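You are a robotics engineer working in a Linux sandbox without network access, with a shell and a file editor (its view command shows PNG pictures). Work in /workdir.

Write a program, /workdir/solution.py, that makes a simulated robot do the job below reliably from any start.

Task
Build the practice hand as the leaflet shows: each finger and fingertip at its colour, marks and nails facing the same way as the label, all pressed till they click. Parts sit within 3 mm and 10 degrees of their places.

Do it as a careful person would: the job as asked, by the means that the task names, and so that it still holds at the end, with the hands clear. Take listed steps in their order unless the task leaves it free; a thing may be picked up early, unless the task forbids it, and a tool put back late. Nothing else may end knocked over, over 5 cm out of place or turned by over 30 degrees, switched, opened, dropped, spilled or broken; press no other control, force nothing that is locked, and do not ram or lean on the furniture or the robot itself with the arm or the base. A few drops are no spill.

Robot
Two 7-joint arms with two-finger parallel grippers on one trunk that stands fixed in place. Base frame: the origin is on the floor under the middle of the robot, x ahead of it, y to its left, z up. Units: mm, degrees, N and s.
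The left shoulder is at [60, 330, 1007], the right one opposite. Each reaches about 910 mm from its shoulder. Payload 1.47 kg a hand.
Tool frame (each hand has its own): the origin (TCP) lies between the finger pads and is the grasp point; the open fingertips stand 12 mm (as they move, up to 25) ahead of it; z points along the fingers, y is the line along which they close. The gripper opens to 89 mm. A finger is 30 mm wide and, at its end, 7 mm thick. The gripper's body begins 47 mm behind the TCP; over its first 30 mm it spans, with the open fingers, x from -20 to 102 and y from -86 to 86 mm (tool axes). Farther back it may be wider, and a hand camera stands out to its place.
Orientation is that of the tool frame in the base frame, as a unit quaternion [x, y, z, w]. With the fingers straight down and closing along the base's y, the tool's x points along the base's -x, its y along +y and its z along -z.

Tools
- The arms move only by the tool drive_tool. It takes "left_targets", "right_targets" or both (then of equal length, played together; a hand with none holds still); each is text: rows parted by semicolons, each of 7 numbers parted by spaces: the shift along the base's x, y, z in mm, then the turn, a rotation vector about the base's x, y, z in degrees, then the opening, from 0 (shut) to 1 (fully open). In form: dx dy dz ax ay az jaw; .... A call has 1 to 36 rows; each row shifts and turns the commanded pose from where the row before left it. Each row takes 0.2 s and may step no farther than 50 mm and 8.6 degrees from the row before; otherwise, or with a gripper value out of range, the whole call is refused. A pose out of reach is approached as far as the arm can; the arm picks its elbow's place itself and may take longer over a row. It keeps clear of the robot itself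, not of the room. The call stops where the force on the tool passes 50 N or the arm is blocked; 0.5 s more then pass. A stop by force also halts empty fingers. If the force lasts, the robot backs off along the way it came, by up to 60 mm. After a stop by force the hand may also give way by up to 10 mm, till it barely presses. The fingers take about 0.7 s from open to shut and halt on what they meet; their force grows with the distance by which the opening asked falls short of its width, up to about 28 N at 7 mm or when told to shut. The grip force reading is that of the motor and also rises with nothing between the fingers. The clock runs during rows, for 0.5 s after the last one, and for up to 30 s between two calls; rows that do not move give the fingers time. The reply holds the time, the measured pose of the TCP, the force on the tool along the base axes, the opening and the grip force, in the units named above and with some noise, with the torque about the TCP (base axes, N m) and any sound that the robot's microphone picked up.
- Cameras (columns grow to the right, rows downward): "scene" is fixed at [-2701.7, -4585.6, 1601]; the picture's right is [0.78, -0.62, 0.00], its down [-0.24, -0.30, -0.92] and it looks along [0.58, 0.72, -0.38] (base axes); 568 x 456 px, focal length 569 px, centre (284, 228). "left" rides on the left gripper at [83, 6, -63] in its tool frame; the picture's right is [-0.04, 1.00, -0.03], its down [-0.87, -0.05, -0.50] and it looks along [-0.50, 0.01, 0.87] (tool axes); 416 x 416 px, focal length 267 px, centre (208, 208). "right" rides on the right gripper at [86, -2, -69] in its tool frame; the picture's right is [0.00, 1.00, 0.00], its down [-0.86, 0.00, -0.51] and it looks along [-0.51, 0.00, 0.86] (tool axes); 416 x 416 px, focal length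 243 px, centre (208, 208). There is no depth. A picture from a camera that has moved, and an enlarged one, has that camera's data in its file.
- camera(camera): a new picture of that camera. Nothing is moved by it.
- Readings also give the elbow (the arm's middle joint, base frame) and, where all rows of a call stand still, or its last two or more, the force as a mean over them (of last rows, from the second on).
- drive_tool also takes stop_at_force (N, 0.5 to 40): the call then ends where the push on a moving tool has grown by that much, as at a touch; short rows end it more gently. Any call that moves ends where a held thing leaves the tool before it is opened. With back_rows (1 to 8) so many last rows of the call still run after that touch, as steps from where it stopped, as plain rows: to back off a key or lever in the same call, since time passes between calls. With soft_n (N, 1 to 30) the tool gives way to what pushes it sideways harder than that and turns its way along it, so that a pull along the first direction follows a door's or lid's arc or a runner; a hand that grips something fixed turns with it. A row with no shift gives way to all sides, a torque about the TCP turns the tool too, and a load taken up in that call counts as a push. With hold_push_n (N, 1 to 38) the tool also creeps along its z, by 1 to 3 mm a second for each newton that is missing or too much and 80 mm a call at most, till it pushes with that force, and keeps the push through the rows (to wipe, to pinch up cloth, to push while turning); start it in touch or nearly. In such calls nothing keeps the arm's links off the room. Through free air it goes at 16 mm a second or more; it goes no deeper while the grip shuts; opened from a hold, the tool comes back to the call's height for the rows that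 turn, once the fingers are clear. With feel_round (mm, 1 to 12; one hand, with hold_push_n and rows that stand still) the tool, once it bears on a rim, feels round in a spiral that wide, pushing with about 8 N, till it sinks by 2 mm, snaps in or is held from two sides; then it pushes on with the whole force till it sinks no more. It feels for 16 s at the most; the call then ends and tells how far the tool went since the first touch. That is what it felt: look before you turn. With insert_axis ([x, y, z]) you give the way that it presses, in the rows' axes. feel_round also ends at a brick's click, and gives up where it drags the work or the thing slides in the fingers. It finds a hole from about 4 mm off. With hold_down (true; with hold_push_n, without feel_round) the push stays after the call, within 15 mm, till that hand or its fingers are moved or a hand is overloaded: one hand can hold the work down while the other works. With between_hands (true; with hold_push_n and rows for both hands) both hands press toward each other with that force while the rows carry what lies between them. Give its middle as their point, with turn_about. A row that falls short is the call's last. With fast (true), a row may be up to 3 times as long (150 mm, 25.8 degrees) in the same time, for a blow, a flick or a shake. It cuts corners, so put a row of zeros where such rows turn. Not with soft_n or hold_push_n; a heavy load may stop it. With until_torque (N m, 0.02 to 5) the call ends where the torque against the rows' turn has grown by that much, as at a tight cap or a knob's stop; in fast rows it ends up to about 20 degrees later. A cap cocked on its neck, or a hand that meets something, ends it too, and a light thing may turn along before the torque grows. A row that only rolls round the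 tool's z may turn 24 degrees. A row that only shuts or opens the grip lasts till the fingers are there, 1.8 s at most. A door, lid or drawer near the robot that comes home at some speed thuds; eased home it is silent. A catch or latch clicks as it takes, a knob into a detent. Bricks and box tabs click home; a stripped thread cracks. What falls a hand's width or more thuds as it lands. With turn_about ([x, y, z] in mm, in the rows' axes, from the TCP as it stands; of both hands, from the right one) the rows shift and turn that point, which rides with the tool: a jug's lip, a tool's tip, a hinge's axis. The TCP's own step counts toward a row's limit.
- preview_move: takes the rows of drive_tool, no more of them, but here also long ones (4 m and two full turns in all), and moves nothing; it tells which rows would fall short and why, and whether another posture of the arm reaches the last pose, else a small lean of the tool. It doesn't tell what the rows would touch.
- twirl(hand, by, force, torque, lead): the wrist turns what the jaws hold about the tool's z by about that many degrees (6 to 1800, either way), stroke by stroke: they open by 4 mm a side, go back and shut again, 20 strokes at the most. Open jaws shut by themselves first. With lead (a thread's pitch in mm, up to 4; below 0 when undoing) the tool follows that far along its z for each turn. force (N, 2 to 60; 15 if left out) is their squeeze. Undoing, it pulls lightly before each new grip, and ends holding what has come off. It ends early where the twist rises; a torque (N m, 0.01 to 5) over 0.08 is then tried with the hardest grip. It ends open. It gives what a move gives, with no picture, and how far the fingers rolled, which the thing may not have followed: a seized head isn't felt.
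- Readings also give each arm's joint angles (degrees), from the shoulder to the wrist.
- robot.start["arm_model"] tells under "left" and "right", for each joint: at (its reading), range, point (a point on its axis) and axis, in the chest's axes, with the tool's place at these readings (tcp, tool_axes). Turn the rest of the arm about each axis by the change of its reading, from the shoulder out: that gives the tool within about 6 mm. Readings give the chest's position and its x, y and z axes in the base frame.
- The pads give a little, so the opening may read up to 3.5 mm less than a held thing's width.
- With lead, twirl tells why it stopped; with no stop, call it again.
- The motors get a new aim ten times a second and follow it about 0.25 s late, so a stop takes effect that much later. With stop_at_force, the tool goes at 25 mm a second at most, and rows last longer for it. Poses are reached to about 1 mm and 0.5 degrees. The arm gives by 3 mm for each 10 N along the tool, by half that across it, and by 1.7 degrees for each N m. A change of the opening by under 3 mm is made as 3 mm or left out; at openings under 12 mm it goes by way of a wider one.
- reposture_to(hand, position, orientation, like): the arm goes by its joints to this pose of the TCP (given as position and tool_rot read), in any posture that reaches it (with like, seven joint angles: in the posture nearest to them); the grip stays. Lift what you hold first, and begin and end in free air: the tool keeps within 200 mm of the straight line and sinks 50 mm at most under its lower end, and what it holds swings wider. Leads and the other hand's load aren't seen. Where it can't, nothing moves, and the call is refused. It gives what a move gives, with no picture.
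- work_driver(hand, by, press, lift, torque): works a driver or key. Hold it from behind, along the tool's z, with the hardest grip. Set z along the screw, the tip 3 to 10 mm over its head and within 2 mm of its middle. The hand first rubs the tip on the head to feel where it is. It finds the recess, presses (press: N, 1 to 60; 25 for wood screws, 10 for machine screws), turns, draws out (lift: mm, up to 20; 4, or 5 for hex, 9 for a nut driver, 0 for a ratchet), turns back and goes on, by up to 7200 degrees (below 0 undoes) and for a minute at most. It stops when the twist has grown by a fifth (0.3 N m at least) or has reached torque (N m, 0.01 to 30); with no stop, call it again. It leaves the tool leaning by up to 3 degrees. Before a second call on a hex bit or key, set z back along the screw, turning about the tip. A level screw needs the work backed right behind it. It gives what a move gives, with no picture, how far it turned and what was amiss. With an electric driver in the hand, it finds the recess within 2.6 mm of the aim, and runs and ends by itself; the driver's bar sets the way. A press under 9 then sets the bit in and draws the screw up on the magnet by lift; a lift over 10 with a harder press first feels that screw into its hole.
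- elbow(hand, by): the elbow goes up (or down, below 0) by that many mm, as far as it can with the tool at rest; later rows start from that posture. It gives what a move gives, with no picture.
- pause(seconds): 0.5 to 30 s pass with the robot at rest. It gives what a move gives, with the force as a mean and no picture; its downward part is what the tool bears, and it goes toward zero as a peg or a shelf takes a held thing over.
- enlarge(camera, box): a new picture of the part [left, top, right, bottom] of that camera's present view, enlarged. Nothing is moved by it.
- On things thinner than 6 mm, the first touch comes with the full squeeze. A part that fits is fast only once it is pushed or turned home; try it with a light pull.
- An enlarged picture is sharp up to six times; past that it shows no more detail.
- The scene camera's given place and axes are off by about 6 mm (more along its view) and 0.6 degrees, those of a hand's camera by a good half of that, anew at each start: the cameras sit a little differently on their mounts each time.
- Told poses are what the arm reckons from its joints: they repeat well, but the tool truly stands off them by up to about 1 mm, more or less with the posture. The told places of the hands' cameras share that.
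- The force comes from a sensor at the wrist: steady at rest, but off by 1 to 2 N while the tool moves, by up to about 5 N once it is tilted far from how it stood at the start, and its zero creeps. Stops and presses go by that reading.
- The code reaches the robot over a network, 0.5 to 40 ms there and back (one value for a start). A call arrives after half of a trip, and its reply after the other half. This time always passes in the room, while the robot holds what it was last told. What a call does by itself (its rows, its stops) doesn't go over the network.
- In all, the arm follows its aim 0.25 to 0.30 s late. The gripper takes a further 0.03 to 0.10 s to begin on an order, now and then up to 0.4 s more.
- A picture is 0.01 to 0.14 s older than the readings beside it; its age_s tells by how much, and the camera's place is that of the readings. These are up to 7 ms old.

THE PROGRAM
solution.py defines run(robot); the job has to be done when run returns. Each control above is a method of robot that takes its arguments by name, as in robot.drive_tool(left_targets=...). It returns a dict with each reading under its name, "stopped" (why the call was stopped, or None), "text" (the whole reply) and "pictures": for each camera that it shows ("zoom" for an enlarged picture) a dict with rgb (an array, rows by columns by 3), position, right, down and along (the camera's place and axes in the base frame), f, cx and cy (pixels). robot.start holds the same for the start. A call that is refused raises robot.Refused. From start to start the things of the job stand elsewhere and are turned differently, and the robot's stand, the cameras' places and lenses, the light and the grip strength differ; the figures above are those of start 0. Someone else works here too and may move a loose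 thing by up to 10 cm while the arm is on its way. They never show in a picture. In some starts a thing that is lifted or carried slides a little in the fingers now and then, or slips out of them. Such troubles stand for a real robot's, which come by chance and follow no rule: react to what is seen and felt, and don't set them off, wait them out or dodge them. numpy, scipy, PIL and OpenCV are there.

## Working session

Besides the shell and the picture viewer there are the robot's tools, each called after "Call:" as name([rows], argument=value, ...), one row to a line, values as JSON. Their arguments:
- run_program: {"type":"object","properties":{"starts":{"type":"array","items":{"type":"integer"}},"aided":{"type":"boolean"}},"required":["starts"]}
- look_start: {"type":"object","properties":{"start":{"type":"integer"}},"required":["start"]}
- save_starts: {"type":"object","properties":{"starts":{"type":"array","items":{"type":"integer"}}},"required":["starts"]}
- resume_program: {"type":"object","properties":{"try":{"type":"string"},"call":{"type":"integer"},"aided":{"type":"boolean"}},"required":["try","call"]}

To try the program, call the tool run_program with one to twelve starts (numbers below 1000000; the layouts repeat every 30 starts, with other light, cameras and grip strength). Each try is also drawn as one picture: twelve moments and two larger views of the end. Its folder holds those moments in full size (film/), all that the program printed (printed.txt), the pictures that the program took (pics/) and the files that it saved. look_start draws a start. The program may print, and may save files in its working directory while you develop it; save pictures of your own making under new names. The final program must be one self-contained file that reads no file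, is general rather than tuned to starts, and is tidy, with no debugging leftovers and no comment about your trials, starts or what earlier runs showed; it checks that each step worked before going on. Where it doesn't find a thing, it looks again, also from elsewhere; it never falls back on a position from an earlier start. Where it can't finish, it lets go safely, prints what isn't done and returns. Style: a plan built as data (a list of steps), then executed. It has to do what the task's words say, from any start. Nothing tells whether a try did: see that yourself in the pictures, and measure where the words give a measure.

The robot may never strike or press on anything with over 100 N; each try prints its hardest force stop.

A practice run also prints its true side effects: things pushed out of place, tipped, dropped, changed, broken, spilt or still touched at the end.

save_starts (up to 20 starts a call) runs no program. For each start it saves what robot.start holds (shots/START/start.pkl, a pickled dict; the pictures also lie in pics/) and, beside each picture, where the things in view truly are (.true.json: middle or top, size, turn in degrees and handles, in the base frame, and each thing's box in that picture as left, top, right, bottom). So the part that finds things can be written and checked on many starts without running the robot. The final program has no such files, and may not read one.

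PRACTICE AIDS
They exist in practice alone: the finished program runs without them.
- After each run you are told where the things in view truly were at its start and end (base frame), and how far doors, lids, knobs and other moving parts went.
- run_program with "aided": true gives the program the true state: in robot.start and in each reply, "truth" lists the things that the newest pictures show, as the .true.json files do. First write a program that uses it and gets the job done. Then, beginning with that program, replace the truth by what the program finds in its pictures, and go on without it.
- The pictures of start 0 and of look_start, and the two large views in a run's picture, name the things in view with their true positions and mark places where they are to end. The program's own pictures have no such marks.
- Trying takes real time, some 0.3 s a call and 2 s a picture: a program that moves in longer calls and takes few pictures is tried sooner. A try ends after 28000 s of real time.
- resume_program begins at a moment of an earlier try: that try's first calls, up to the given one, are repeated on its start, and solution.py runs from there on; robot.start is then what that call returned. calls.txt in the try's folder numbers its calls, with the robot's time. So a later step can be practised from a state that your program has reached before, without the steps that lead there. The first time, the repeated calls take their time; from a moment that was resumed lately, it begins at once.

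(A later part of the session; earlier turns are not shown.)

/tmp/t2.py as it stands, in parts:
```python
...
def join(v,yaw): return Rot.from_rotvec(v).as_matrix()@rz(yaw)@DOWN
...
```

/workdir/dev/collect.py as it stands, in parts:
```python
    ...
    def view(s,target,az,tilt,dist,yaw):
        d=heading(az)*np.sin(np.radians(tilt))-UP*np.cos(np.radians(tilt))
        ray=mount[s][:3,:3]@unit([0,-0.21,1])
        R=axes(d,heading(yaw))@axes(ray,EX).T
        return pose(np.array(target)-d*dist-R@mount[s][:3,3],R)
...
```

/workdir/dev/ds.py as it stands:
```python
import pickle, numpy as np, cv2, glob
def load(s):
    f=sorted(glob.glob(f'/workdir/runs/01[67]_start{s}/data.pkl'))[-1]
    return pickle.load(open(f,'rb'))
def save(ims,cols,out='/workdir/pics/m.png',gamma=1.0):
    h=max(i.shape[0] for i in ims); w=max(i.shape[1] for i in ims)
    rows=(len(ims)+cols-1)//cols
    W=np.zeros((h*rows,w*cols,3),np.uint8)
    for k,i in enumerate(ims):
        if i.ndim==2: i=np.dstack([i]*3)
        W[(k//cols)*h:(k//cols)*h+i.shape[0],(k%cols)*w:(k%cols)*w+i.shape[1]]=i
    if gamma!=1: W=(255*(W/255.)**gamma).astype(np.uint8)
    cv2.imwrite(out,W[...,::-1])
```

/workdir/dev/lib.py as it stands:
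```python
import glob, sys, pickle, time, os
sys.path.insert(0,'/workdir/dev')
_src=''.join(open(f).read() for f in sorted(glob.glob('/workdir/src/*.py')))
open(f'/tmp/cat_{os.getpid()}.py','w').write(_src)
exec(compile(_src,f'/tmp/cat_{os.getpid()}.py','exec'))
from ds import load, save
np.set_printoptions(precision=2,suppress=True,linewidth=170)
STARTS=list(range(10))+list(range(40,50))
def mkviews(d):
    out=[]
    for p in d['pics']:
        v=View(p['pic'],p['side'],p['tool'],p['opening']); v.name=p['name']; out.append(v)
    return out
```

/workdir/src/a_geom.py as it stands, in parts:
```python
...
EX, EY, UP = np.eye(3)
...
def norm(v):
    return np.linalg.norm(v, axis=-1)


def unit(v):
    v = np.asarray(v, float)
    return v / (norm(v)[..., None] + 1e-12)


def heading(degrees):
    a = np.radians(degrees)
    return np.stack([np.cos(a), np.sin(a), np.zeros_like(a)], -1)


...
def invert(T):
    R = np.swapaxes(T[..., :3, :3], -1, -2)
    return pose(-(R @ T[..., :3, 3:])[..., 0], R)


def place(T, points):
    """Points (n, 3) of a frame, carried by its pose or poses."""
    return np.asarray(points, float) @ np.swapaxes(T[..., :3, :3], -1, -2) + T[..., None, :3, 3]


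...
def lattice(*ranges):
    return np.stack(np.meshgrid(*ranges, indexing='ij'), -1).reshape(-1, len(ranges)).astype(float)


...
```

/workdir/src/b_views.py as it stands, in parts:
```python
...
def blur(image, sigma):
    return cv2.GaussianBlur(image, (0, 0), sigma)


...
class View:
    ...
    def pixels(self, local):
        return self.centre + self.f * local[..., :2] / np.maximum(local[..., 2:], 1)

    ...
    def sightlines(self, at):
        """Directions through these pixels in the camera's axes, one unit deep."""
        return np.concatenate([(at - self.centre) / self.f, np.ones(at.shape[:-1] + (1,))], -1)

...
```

View /workdir/pics/m.png

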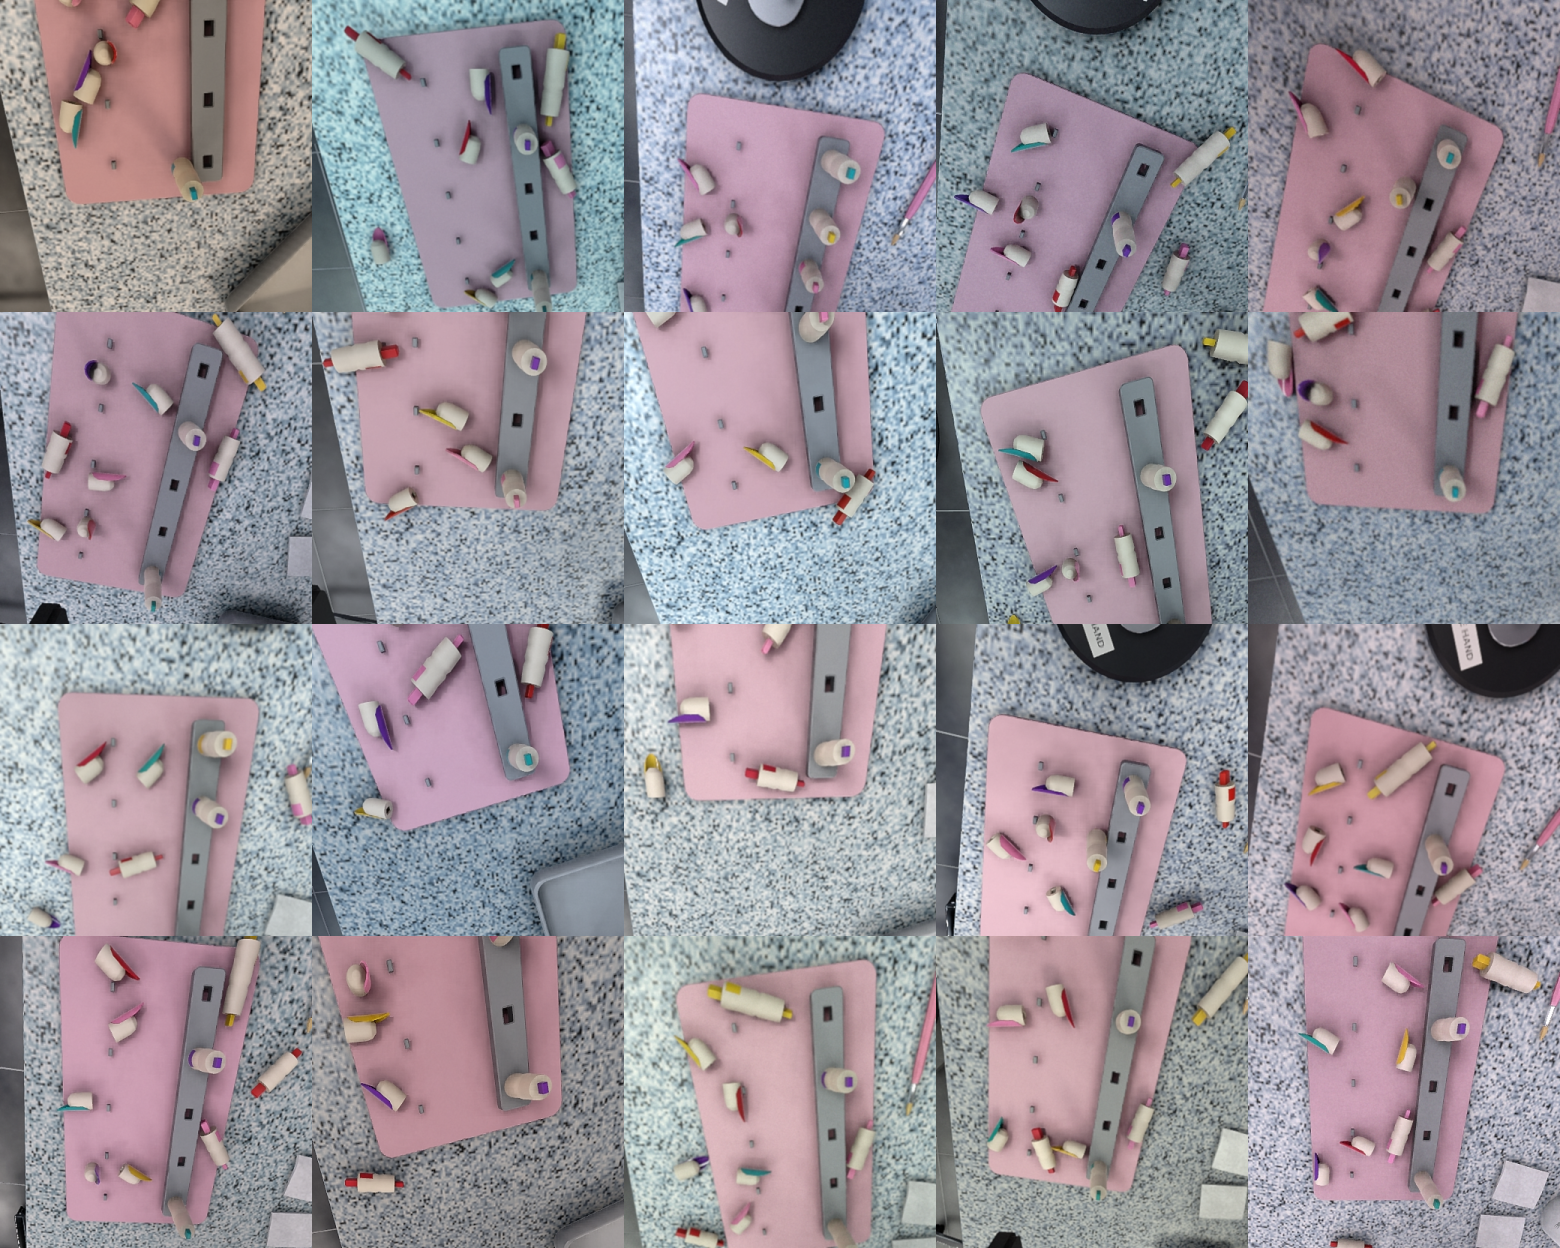

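View /workdir/pics/m2.png

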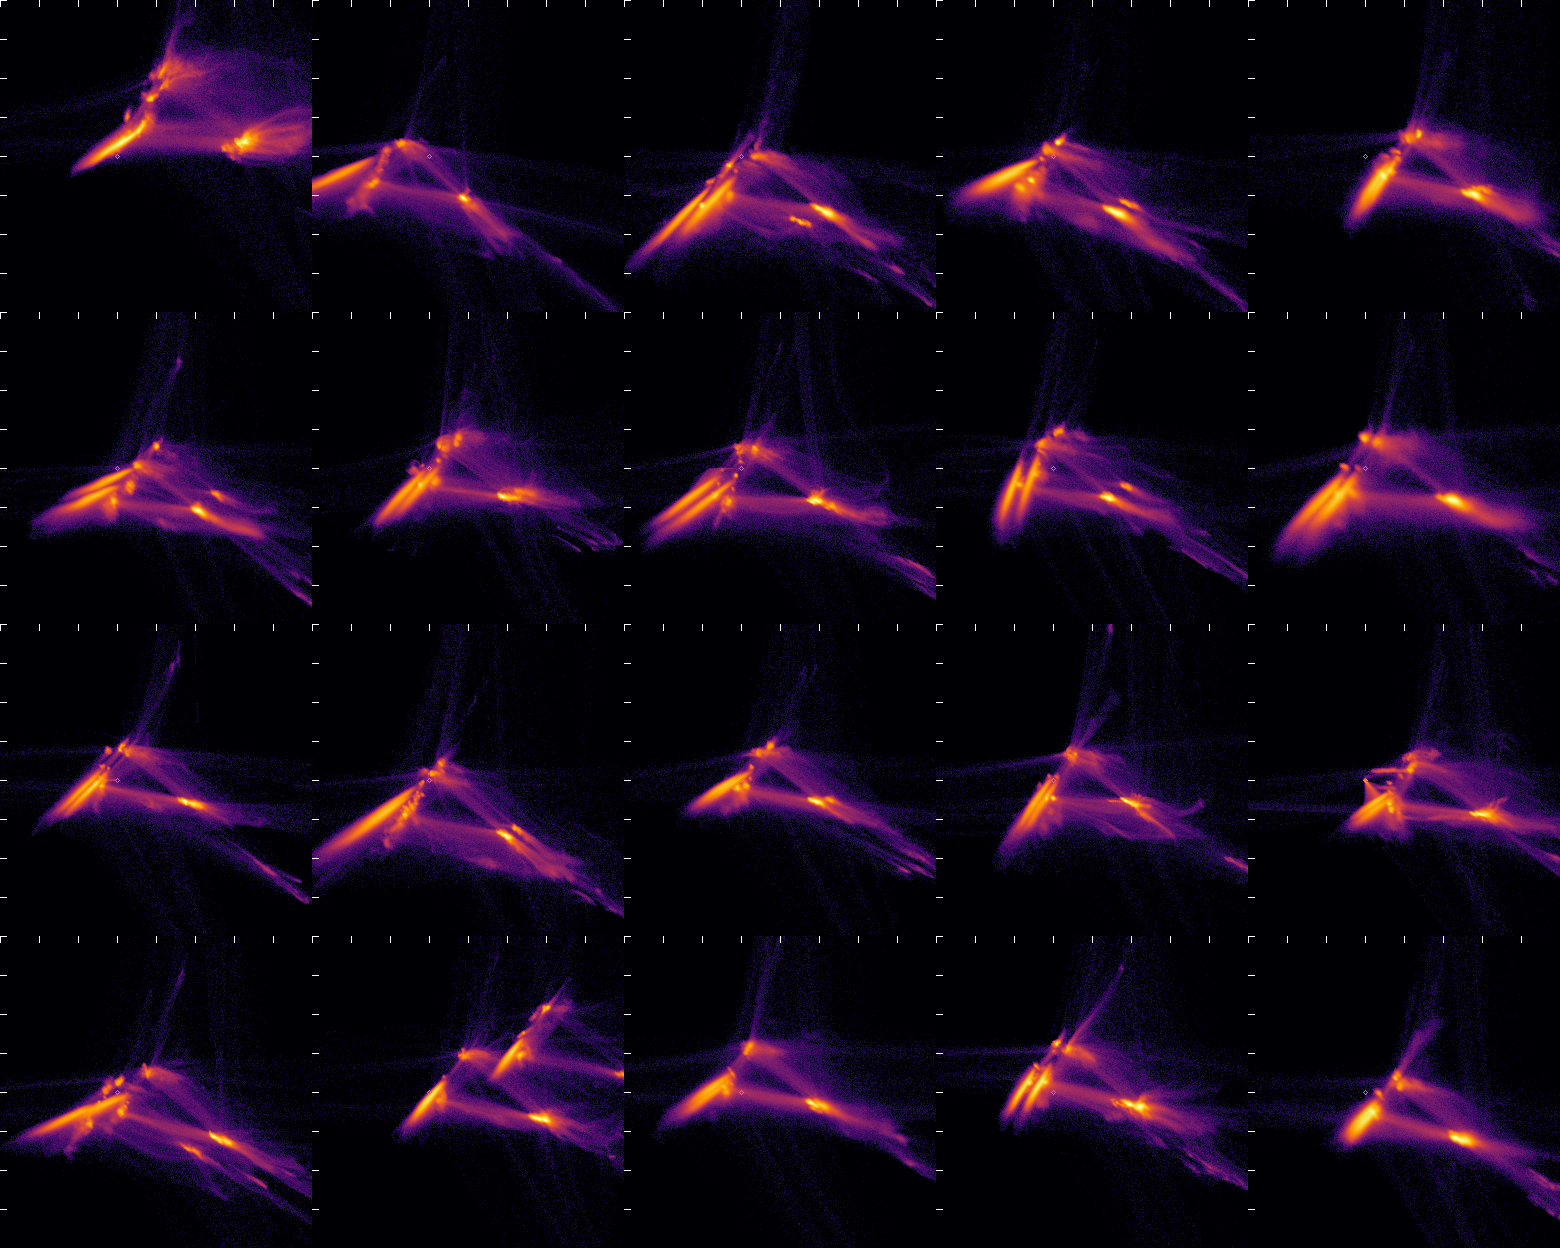

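```bash
cd /workdir && cat > dev/t_col2.py <<'EOF'
exec(open('/workdir/dev/lib.py').read())
d=load(46); V=mkviews(d)
save([cv2.resize(v.rgb.astype(np.uint8),(208,208),interpolation=cv2.INTER_AREA) for v in V],8)
for s in STARTS:
    d=load(s); V=mkviews(d); out=[]
    for v in V:
        if v.name=='start' or (v.name=='wide' and s<10): continue
        L=np.log(v.rgb+4); g=L.mean(2); tex=blur(abs(blur(g,1)-blur(g,4)),6)
        m=(cv2.erode(tex,np.ones((15,15)))>0.035)&(blur(g,5)>np.log(80))
        if m.mean()<0.08: continue
        c=np.median(blur(L,4)[m],0); out.append('%d,%d,%d'%(np.exp(c[1]),100*(c[0]-c[1]),100*(c[2]-c[1])))
    print(s,' '.join(out))
EOF
python dev/t_col2.py
```

```text
0 148,3,-4 155,2,-4 157,2,-4 148,3,-4 164,3,-5 161,2,-4 161,3,-4 132,5,-6 116,5,-6 139,3,-3 155,3,-3 148,0,-2 170,0,-2 152,-1,-2 163,-1,-2 128,-1,-2 156,-1,-2 131,-2,-1
1 176,-22,5 184,-22,4 172,-21,4 187,-22,4 155,-21,5 162,-24,5 143,-23,5 159,-24,5 159,-21,5 181,-22,4 141,-25,5 144,-25,5 177,-23,5 146,-23,5 160,-24,5 144,-25,5
2 188,-7,12 170,-7,12 169,-6,12 171,-7,12 159,-5,12 137,-8,12 149,-8,13 151,-8,13 169,-8,12 160,-8,13 154,-6,12 152,-7,13 139,-11,15 158,-13,14 140,-15,15 138,-15,15 162,-14,14 175,-14,14 154,-14,14
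3 137,-12,6 152,-12,5 136,-12,6 154,-12,5 123,-11,7 132,-6,10 135,-8,10 142,-11,8 144,-11,8 121,-12,6 141,-10,6 147,-7,4 167,-7,3 137,-10,4 136,-10,3 147,-10,3 136,-9,3 124,-10,4
4 139,2,7 152,2,6 130,3,7 151,3,6 138,3,7 121,3,8 132,3,8 134,2,7 141,2,7 124,3,8 115,6,7 117,6,6 123,7,6 155,5,5 121,4,6 132,4,6 114,4,6 123,4,7 128,4,6
5 128,-5,7 161,-5,7 147,-5,7 162,-5,7 142,-5,7 150,-5,7 113,-6,8 131,-3,7 145,-6,7 132,-4,6 151,0,0 118,1,6 133,-6,8 158,-4,7 128,-1,3 155,0,2 134,-2,3 138,-2,3 124,-2,3 136,-2,3 128,-2,3
6 165,-4,6 172,-5,6 165,-6,5 152,-5,6 149,-5,6 172,-5,6 149,-5,6 149,-1,5 156,-7,6 149,-5,6 163,-1,5 147,-2,7 134,0,5 165,-1,3 137,-3,5 165,-2,5 136,-2,5 170,-2,5 132,-2,5
7 174,-10,7 203,-12,7 189,-12,7 184,-11,7 178,-12,7 185,-12,7 199,-13,7 160,-11,7 168,-9,5 149,-7,8 191,-8,8 149,-8,9 166,-8,8 126,-9,8 148,-7,9 143,-9,9
8 145,-9,6 145,-10,5 146,-9,5 132,-10,5 123,-9,5 125,-9,6 110,-9,6 146,-10,5 146,-9,6 143,-9,6 119,-9,4 115,-8,4 118,-3,3 131,-5,1 105,-5,4 121,-6,3 110,-5,2 131,-5,3 112,-5,3
9 138,-6,8 140,-7,8 146,-6,8 131,-6,8 119,-7,8 124,-6,8 125,-5,8 121,-8,9 128,-6,5 121,-7,8 107,-7,8 146,-5,8 149,-4,8 123,-10,8 142,-10,7 127,-11,8 138,-10,8 114,-9,7 114,-11,8 114,-11,8
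40 192,-6,2 200,-6,2 197,-7,2 169,-4,2 188,-6,2 176,-7,2 171,-5,2 171,-6,3 168,-5,3 165,-8,3 181,-7,3 179,-7,2 152,-7,3 178,-7,2 157,-8,2 159,-7,1 171,-8,2 144,-9,2 175,-7,0 160,-9,2
41 165,-11,9 152,-10,9 138,-11,10 153,-12,9 146,-12,10 132,-11,10 134,-10,10 120,-12,10 106,-1,14 125,-13,10 124,-13,10 109,-10,11 124,-10,11 128,-12,6 133,-12,5 126,-9,7 123,-9,7 130,-11,7 120,-11,7 124,-7,8 141,-10,7 105,-11,7 126,-9,7 128,-10,7 118,-10,7
42 220,-3,1 191,-3,2 182,-4,2 178,-3,1 186,-4,1 182,-3,1 191,-3,2 170,-4,2 150,-2,2 169,-4,1 154,-4,2 189,-1,2 174,-3,2 147,0,1 147,-1,1 180,-1,1 152,-3,1 151,0,1 146,-2,1 126,-2,1 145,-1,1 141,-3,1 140,-2,1
43 181,-3,5 151,-3,5 175,-4,5 165,-2,5 157,-3,5 195,-3,5 165,-3,5 145,-3,5 169,-4,5 169,-2,4 153,-4,6 156,-4,5 137,-2,5 129,-2,6 165,0,5 150,0,6 180,-1,5 151,-2,6 168,-3,6 161,-1,4 178,-2,5 158,-1,2 146,-2,5
44 188,2,5 168,3,5 179,2,5 156,4,5 158,2,5 174,2,5 151,3,5 152,3,6 142,3,5 132,3,6 133,2,6 154,2,6 147,3,6 174,7,7 183,5,7 208,6,5 192,2,7 206,2,7 192,4,6 198,2,7 153,2,7 176,6,4 181,2,7
45 155,-2,3 141,-1,4 156,-3,3 144,-1,3 147,-2,3 155,-3,3 142,0,4 140,-1,4 143,-2,3 127,2,4 140,-2,3 144,-3,4 140,0,4 138,-3,3 144,-10,6 132,-10,7 167,-10,5 134,-12,7 138,-10,6 155,-11,6 127,-11,6 137,-10,6 144,-12,6 123,-12,6
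46 151,1,2 122,3,2 134,0,2 138,0,2 132,0,2 120,1,2 126,2,2 120,0,2 129,0,2 130,1,2 109,1,2 121,0,2 138,1,2 104,1,2 128,1,1 128,0,0 110,23,-10 99,22,-9 125,21,-10 96,21,-9 106,25,-9 112,20,-9 94,21,-9 109,22,-10 105,21,-9 98,21,-9
47 183,-5,-1 190,-7,0 187,-7,0 174,-4,-1 179,-5,-1 184,-7,0 166,-4,0 173,-6,0 162,-6,-1 180,-4,-2 117,-5,0 154,-6,0 176,-8,0 154,-6,0 146,-5,0 159,-5,0 143,-5,0 164,-6,0 143,-8,0 149,-4,0 168,-7,0 135,-7,0 143,-6,0 164,-8,0 143,-8,0
48 172,-2,-1 149,-1,-1 165,-3,-1 147,-2,-1 153,-3,-1 156,-3,-1 135,-2,0 130,-2,0 143,-2,-1 128,0,-3 143,-3,-1 145,-3,-1 130,-1,-1 147,-5,-1 128,-5,0 159,-6,-1 144,-7,0 127,-5,0 154,-7,0 120,-7,-1 153,-6,-1 143,-7,0 123,-7,0
49 171,1,7 154,1,7 183,0,7 145,1,7 165,0,7 149,0,7 145,1,7 149,1,7 157,0,7 159,0,7 158,1,8 151,9,13 170,2,8 124,0,7 160,0,7 157,0,7 149,2,6 142,1,6 176,0,6 147,0,6 147,0,6 136,1,6 159,0,6 148,0,6 156,0,5 162,0,6 147,0,6
```

View /workdir/pics/m.png

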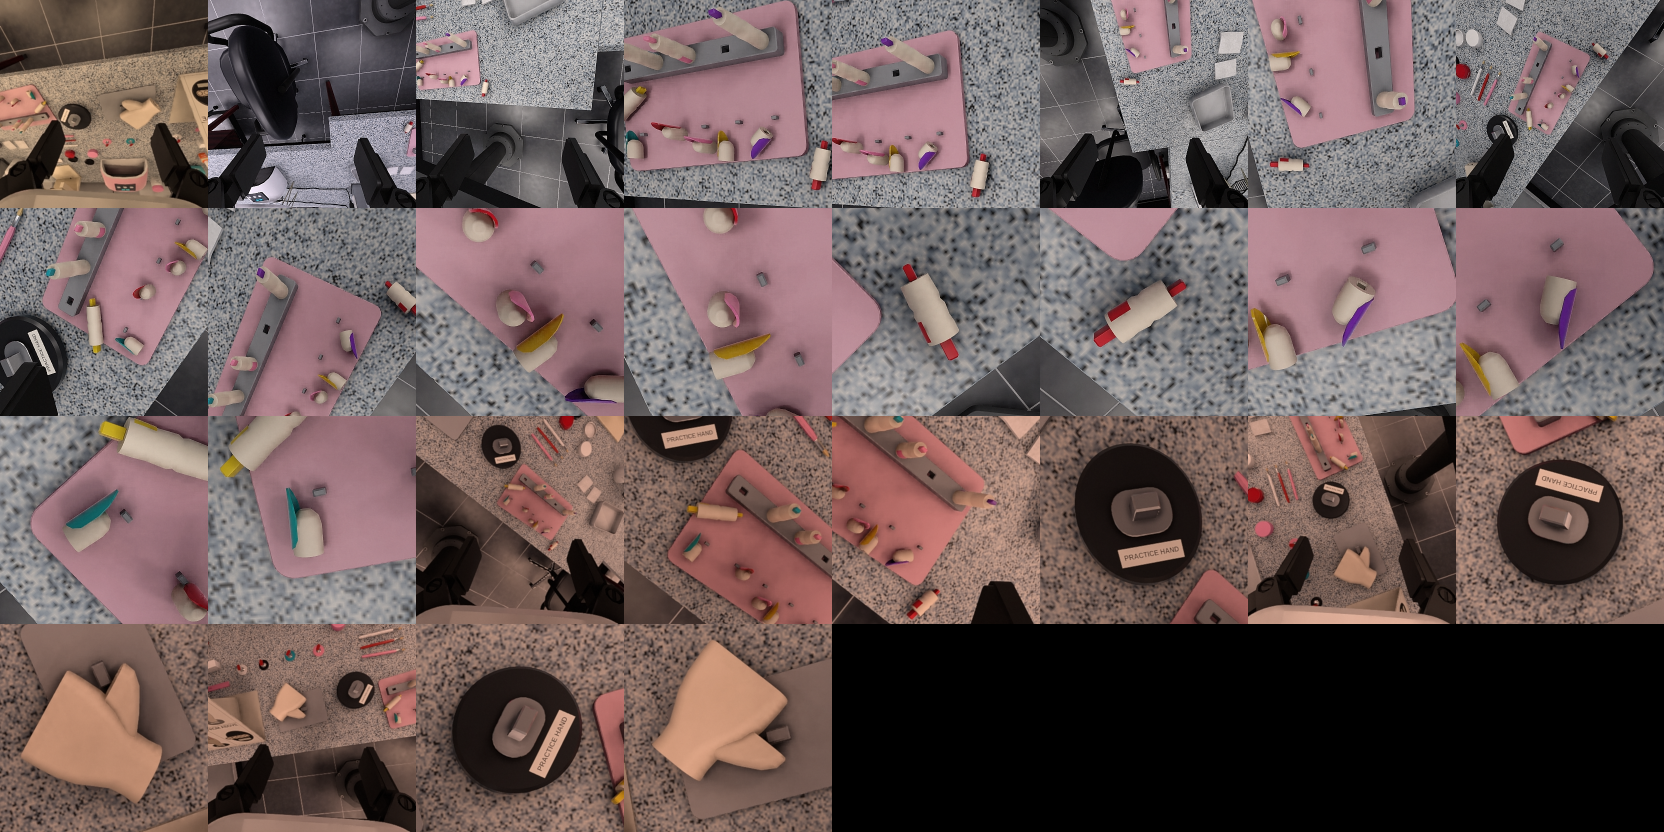

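```bash
cd /workdir && cat > dev/t_v.py <<'EOF'
exec(open('/workdir/dev/lib.py').read())
ims=[]
for f in ('009_start2','014_start0','011_start2','010_start2','008_start0'):
    L=pickle.load(open(f'runs/{f}/log.pkl','rb')); print(f,[(i,l['name'],l['open']) for i,l in enumerate(L)])
L=pickle.load(open('runs/009_start2/log.pkl','rb'))
save([l['pic']['rgb'] for l in L][:20],5,gamma=0.8)
EOF
python dev/t_v.py
```

```text
009_start2 [(0, 'palm', 88.8), (1, 'full', 88.8), (2, 'stand', 88.8), (3, 'palm', 88.8), (4, 'full', 88.8), (5, 'palm', 88.8), (6, 'full', 88.8), (7, 'stand', 88.8), (8, 'palm', 88.8), (9, 'full', 88.8), (10, 'palm', 88.8), (11, 'full', 88.8), (12, 'stand', 88.8), (13, 'full', 88.8), (14, 'long', 88.8), (15, 'tip', 88.8), (16, 'full', 88.8), (17, 'long', 88.8), (18, 'tip', 88.8), (19, 'full', 88.8), (20, 'long', 88.8), (21, 'tip', 88.8), (22, 'full', 88.8), (23, 'long', 88.8), (24, 'tip', 88.8)]
014_start0 [(0, 'pre', 33.9), (1, 'in', 33.9), (2, 'held', 0.0), (3, 'pre', 33.9), (4, 'in', 33.9), (5, 'held', 17.1), (6, 'held', 0.0), (7, 'in', 0.0), (8, 'after', 30.1), (9, 'held', 17.1), (10, 'in', 17.1), (11, 'after', 30.1)]
011_start2 [(0, 'heldz', 17.2), (1, 'heldz', 17.2), (2, 'after', 32.0)]
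010_start2 [(0, 'held', 28.7), (1, 'held', 28.7), (2, 'after', 45.2), (3, 'held', 17.2), (4, 'heldz', 17.2), (5, 'heldz', 17.2), (6, 'heldz', 17.2)]
008_start0 [(0, 'side', 88.9), (1, 'side', 88.9), (2, 'side20', 17.5), (3, 'side20z', 17.5), (4, 'front20', 17.5), (5, 'front20', 17.5), (6, 'front20z', 17.5), (7, 'front40', 35.7), (8, 'front89', 88.9), (9, 'front0', 0.0)]
```

View /workdir/pics/m.png

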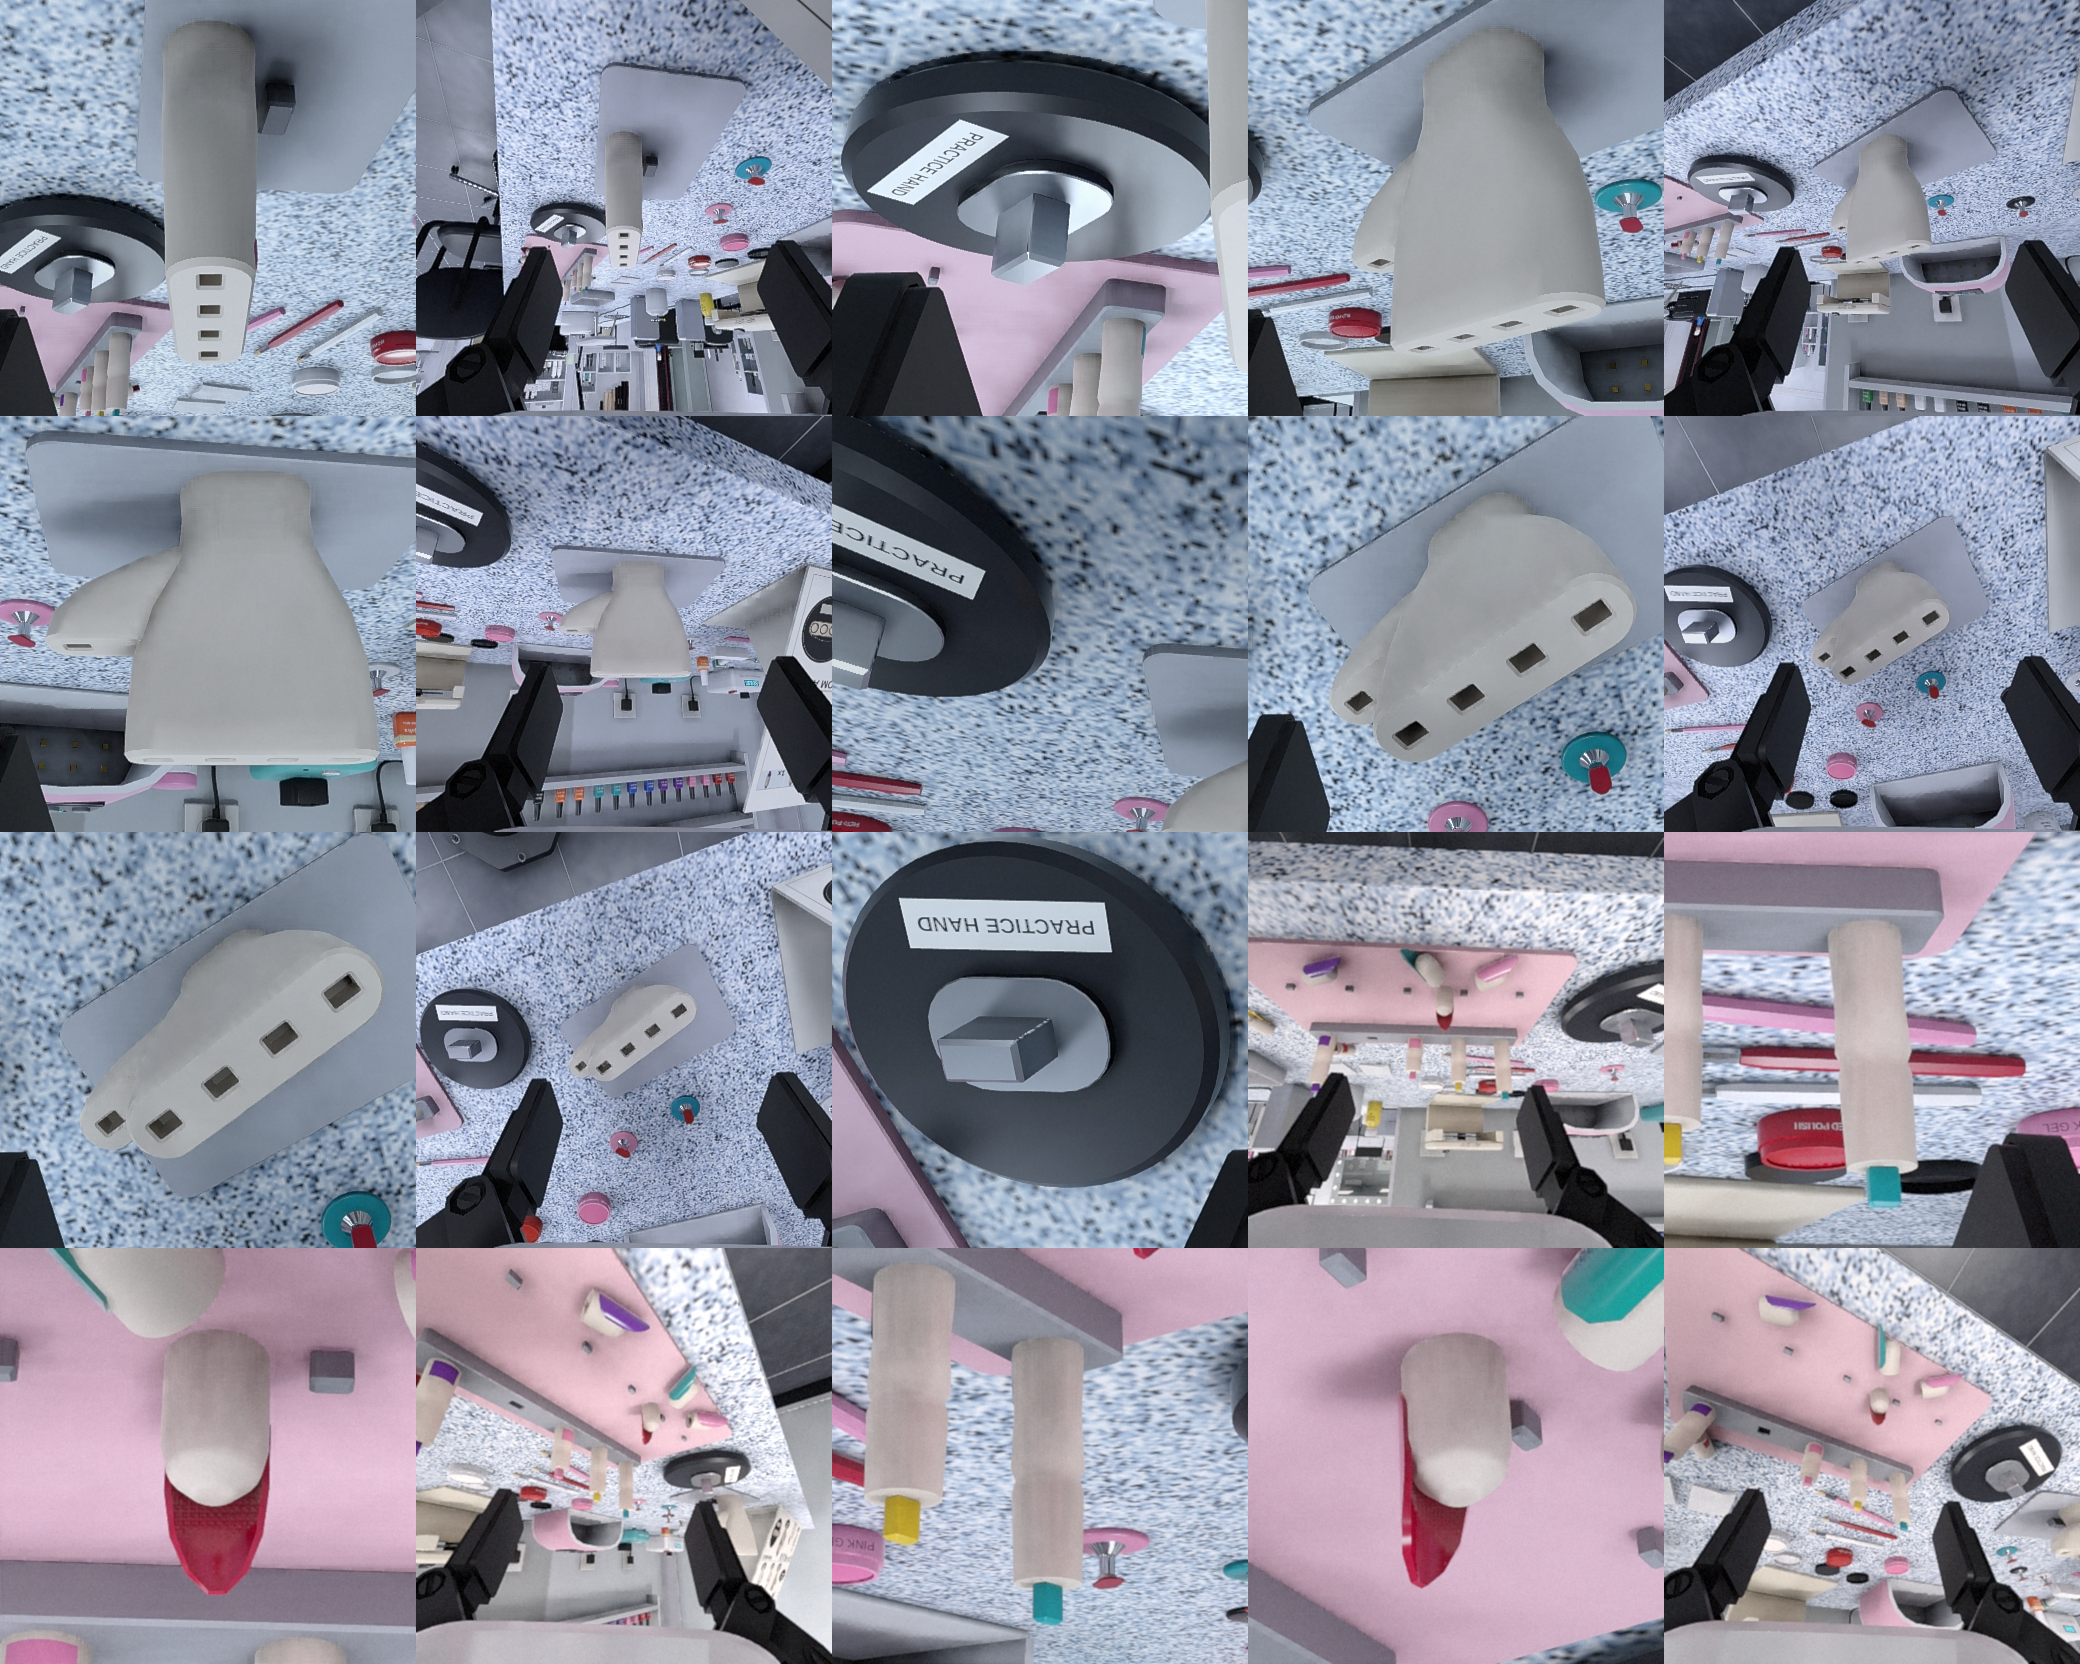

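```bash
cd /workdir && cat > src/c_shapes.py <<'EOF'


# ---------------------------------------------------------------- shapes

COLOURS = ('red', 'yellow', 'teal', 'purple', 'pink')
MATERIALS = COLOURS + ('cream', 'board', 'grey', 'black', 'white', 'hole', 'table')


class Shape:
    """Smooth patches of one material each, given as (material, triangles)."""

    def __init__(self, patches):
        self.corners = np.concatenate([triangles for _, triangles in patches])
        self.patch = np.repeat(np.arange(len(patches)), [len(triangles) for _, triangles in patches])
        self.material = np.array([MATERIALS.index(name) for name, _ in patches])[self.patch]
        self.low, self.high = self.corners.min((0, 1)), self.corners.max((0, 1))
        self.middle, self.radius = (self.low + self.high) / 2, norm(self.high - self.low) / 2


def oval(z, half_x, half_y, corner, x=0, y=0, steps=7):
    """A level rectangle with rounded corners."""
    corner = min(corner, half_x, half_y)
    quarters = [corner * heading(np.linspace(0, 90, steps) + 90 * k) + [sx * (half_x - corner), sy * (half_y - corner), 0]
                for k, (sx, sy) in enumerate([(1, 1), (-1, 1), (-1, -1), (1, -1)])]
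    return np.concatenate(quarters) + [x, y, z]


def circle(z, radius, steps=32):
    return radius * heading(np.arange(steps) * 360 / steps) + z * UP


def rectangle(z, half_x, half_y, x=0, y=0):
    return oval(z, half_x, half_y, 0, x, y, steps=1)


def sheet(rows):
    rows = np.asarray(rows)
    a, b, c, d = rows[:-1, :-1], rows[:-1, 1:], rows[1:, 1:], rows[1:, :-1]
    return np.concatenate([np.stack(corners, -2).reshape(-1, 3, 3) for corners in ((a, b, c), (a, c, d))])


def tube(rings):
    return sheet([np.vstack([ring, ring[:1]]) for ring in rings])


def lid(ring):
    return np.stack([np.broadcast_to(ring.mean(0), ring.shape), ring, np.roll(ring, -1, 0)], 1)


def solid(material, rings):
    return [(material, tube(rings)), (material, lid(rings[-1])), (material, lid(rings[0][::-1]))]


def block(material, low, high):
    (x, y, _), (half_x, half_y, _) = np.add(low, high) / 2, np.subtract(high, low) / 2
    rings = np.array([rectangle(z, half_x, half_y, x, y) for z in (low[2], high[2])])
    return [(material, sheet(rings[:, [k - 1, k]])) for k in range(4)] + solid(material, rings)[1:]


def peg(material, half_x, half_y, bottom, top, x=0, y=0):
    return block(material, (x - half_x, y - half_y, bottom), (x + half_x, y + half_y, top))


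def arc(z, radius, half_angle, y=0, steps=9):
    """A level arc on the front side."""
    return radius * heading(np.linspace(-half_angle, half_angle, steps) - 90) + [0, y, z]
EOF
cat > src/d_render.py <<'EOF'


# ---------------------------------------------------------------- drawing shapes into views

def runs(first, count):
    """Expands runs of whole numbers: for each number, its run and itself."""
    count = np.maximum(count, 0).astype(int)
    run = np.repeat(np.arange(len(count)), count)
    return run, (first[run] + np.arange(len(run)) - (np.cumsum(count) - count)[run]).astype(int)


def render(view, shape, T):
    """For each pixel, the shape's triangle that it shows (or -1), and how deep that lies."""
    width, height = view.size
    corners = place(invert(view.camera) @ T, shape.corners)
    normal = np.cross(corners[:, 1] - corners[:, 0], corners[:, 2] - corners[:, 0])
    offset = np.sum(normal * corners[:, 0], 1)
    faces = np.flatnonzero((offset < -1e-6) & (corners[..., 2].min(1) > 5))
    at = view.pixels(corners[faces])
    top = np.ceil(at[..., 1].min(1)).clip(0, height)
    k, row = runs(top, np.floor(at[..., 1].max(1)).clip(-1, height - 1) - top + 1)
    a, edge = at[k], (np.roll(at, 1, 1) - at)[k]
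    s = (row[:, None] - a[..., 1]) / (edge[..., 1] + 1e-9)
    crossing, crosses = a[..., 0] + s * edge[..., 0], (s >= 0) & (s <= 1)
    left = np.ceil(np.where(crosses, crossing, 1e4).min(1)).clip(0, width)
    span, column = runs(left, np.floor(np.where(crosses, crossing, -1).max(1)).clip(-1, width - 1) - left + 1)
    face, row = faces[k[span]], row[span]
    depth = offset[face] / np.sum(normal[face] * view.sightlines(np.stack([column, row], -1)), 1)
    ahead = np.where(shape.material[face] == MATERIALS.index('hole'), 2.5, 0)
    nothing = 10**6 << 16
    nearest = np.full(width * height, nothing, np.int64)
    np.minimum.at(nearest, row * width + column, ((depth - ahead) * 100).astype(np.int64) << 16 | face)
    nearest = nearest.reshape(height, width)
    face = np.where(nearest < nothing, nearest & 0xFFFF, -1)
    return face, (nearest >> 16) / 100 + 2.5 * (shape.material[face] == MATERIALS.index('hole'))


@dataclass
class Outline:
    """Points on a shape's visible edges; each normal points from the inner material to the outer one."""
    at: np.ndarray
    normal: np.ndarray
    points: np.ndarray
    face: np.ndarray
    inner: np.ndarray
    outer: np.ndarray


def outline(view, shape, T, cover, most=260):
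    """The shape's edges in a view, but for those that the cover's depths hide."""
    face, depth = render(view, shape, T)
    patch = np.where(cover < depth - 0.5, -2, np.append(shape.patch, -1)[face])
    pairs = []
    for step in ([1, 0], [0, 1]):
        differs = patch[step[0]:, step[1]:] != patch[:len(patch) - step[0], :patch.shape[1] - step[1]]
        pairs.append(np.argwhere(differs)[:, None] + [[0, 0], step])
    pairs = np.concatenate(pairs)
    pairs = pairs[np.all((pairs >= 4) & (pairs < view.size[::-1] - 4), (1, 2))]
    pairs = pairs[np.linspace(0, len(pairs) - 1, min(most, len(pairs))).astype(int)]
    farther_first = np.diff(depth[pairs[..., 0], pairs[..., 1]])[:, 0] < 0
    pairs[farther_first] = pairs[farther_first, ::-1]
    near, far = (tuple(pairs[:, k].T) for k in (0, 1))

    disc = lattice(range(-3, 4), range(-3, 4)).astype(int)
    disc = disc[norm(disc) < 3.7]
    around = patch[tuple(np.moveaxis(pairs[:, :1] + disc, -1, 0))]
    own, other = around == patch[near][:, None], around == patch[far][:, None]
    normal = (other.astype(float) - own) @ disc[:, ::-1]
    good = ((own | other).mean(1) > 0.9) & (norm(normal) > 42) & (patch[near] >= 0) & (patch[far] >= -1)
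    at = pairs.mean(1)[:, ::-1]
    points = place(invert(T) @ view.camera, view.sightlines(at) * depth[near][:, None])
    material = np.append(shape.material, -1)
    return Outline(*(values[good] for values in (at, unit(normal), points, face[near],
                                                 material[face[near]], material[face[far]])))
EOF
cat > dev/models.py <<'EOF'
# parametrised models, for refinement
def pad_tip(o): return 25-57+np.sqrt(57**2-(o/2-8.2)**2)
PG=dict(hx=15.,th=7.,tip=0.,gap=0.,len=38.)
def pads(P,o):
    t=pad_tip(o)+P['tip']; h=o/2+P['gap']
    return Shape(block('black',(-P['hx'],h,t-P['len']),(P['hx'],h+P['th'],t))+block('black',(-P['hx'],-h-P['th'],t-P['len']),(P['hx'],-h,t)))
PF=dict(r0=9.,r1=8.6,rw=7.9,r2=8.6,r3=8.25,w=0.5,dw=2.,px=4.3,py=3.1,tx=3.5,ty=2.5,m0=2.,m1=14.,ma=34.,lo=12.,hi=8.)
LEN=dict(red=35,yellow=51,teal=60,purple=55,pink=40)
def finger(P,c):
    L=LEN[c]; w=P['w']*L
    prof=[(0,P['r0']),(w-P['dw'],P['r1']),(w,P['rw']),(w+P['dw'],P['r2']),(L,P['r3'])]
    return Shape(solid('cream',[circle(z,r) for z,r in prof])+peg(c,P['px'],P['py'],-P['lo'],0)+peg(c,P['tx'],P['ty'],L,L+P['hi'])
       +[(c,sheet([arc(z,np.interp(z,*zip(*prof))+0.15,P['ma']) for z in (P['m0'],P['m1'])]))])
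PT=dict(r0=8.,r1=8.,z1=16.,r2=7.2,z2=20.,r3=5.,z3=23.,r4=2.,z4=25.,th=1.,nr=8.8,ny0=0.,ny1=0.,
        n0=5.,a0=40.,n1=9.,a1=55.,n2=22.,a2=55.,n3=30.,a3=40.,n4=35.,a4=12.)
def tip(P,c):
    body=solid('cream',[circle(0,P['r0'])]+[circle(P['z%d'%k],P['r%d'%k]) for k in range(1,5)])
    rows=[(P['n%d'%k],P['a%d'%k]) for k in range(5)]
    y=lambda z:P['ny0']+P['ny1']*(z-5)/30
    rings=[np.vstack([arc(z,P['nr'],a,y(z)),arc(z,P['nr']-P['th'],a,y(z))[::-1]]) for z,a in rows]
    return Shape(body+[(c,tube(rings)),('hole',lid(rectangle(0,3.6,2.6)[::-1]))])
PZ=[0,18,28,45,62,80,100,112]
PP={}
for z,hx,hy,c in zip(PZ,[28,27,28,36,43,46,46.5,46.5],[19,18,18,18,17,16,14,12.5],[16,16,16,16,16,15,13,12]):
    PP['x%d'%z]=float(hx);PP['y%d'%z]=float(hy);PP['c%d'%z]=float(c)
TZ=[26,40,52,66]
for z,x,hx,hy in zip(TZ,[-26,-42,-54,-68],[8,18,18,12],[6,13,13,11.5]):
    PP['tc%d'%z]=float(x);PP['tx%d'%z]=float(hx);PP['ty%d'%z]=float(hy)
PP.update(sx=4.6,sy=3.4,sz=0.7,dz=100.,dr=4.,pitch=23.,thx=-68.,thz=66.)
def palm(P):
    body=solid('cream',[oval(z,P['x%d'%z],P['y%d'%z],P['c%d'%z]) for z in PZ])
    stub=solid('cream',[oval(z if z<66 else P['thz'],P['tx%d'%z],P['ty%d'%z],99,P['tc%d'%z]) for z in TZ])
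    S=[(k*P['pitch'],112) for k in (-1.5,-.5,.5,1.5)]+[(P['thx'],P['thz'])]
    return Shape(body+stub+[('hole',lid(rectangle(z-P['sz'],P['sx'],P['sy'],x))) for x,z in S]+[('hole',lid(rectangle(0,12.2,7.2)[::-1]))])
PS=dict(R=62.,z1=13.,R2=57.,z2=18.,cx=27.,cy=18.,cc=15.,cz=24.,px=12.,py=7.,pz=46.,lx=30.,ly=7.5,l0=-35.)
def stand(P):
    return Shape(solid('black',[circle(0,P['R'],48),circle(P['z1'],P['R'],48),circle(P['z2'],P['R2'],48)])
        +solid('grey',[oval(z,P['cx'],P['cy'],P['cc']) for z in (P['z2'],P['cz'])])+peg('grey',P['px'],P['py'],P['cz'],P['pz'])
        +[('white',lid(rectangle(P['z2']+0.2,P['lx'],P['ly'],0,P['l0'])))])
PB=dict(hx=135.,hy=85.,c=12.,t=6.,bx=118.,by=13.,b0=40.,bz=19.,bc=4.,p0=-35.,pp=45.,ph=13.,px=3.3,py=2.3,hp=50.)
def board(P):
    return Shape(solid('board',[oval(z,P['hx'],P['hy'],P['c']) for z in (0,P['t'])])
      +solid('grey',[oval(z,P['bx'],P['by'],P['bc'],0,P['b0']) for z in (P['t'],P['bz'])])
      +sum([peg('grey',P['px'],P['py'],P['t'],P['ph'],k*P['pp'],P['p0']) for k in range(-2,3)],[])
      +[('hole',lid(rectangle(P['bz']-0.5,4.8,3.6,k*P['hp'],P['b0']))) for k in range(-2,3)])
PR=dict(hx=90.,hy=60.,c=12.,t=6.,px=10.,py=6.,pz=18.,x=17.,y=0.)
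def greyboard(P):
    return Shape(solid('grey',[oval(z,P['hx'],P['hy'],P['c']) for z in (0,P['t'])])+peg('grey',P['px'],P['py'],P['t'],P['pz'],P['x'],P['y']))
FAR=np.full((416,416),1e5)
def draw(view,items,scale=2,crop=None,gamma=0.75):
    im=cv2.resize((255*(view.rgb/255)**gamma).astype(np.uint8),None,fx=scale,fy=scale,interpolation=cv2.INTER_CUBIC); pts=[]
    for sh,T in items:
        o=outline(view,sh,T,FAR,3000)
        for p in o.at: im[int((p[1]+.5)*scale),int((p[0]+.5)*scale)]=(0,255,0); 
        pts.append(o.at)
    if crop:
        pts=np.concatenate(pts)
        if len(pts)<5: return np.zeros((crop,crop,3),np.uint8)
        c=(pts.min(0)+pts.max(0))/2*scale; c=np.clip(c,crop/2,416*scale-crop/2).astype(int)-crop//2
        im=im[c[1]:c[1]+crop,c[0]:c[0]+crop]
    return im
EOF
cat > dev/t_v.py <<'EOF'
exec(open('/workdir/dev/lib.py').read()); exec(open('/workdir/dev/models.py').read())
ims=[]
d=load(1); V=mkviews(d); v=[v for v in V if v.name=='wide'][1]
ims.append(draw(v,[(pads(PG,v.opening),v.tool)],3,gamma=0.45)[660:1248])
L=pickle.load(open('runs/008_start0/log.pkl','rb'))
ims.append(np.hstack([(255*(L[k]['pic']['rgb']/255)**0.5).astype(np.uint8) for k in (3,6,8)]))
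save(ims,1)
EOF
python dev/t_v.py
```

```text
(no output)
```

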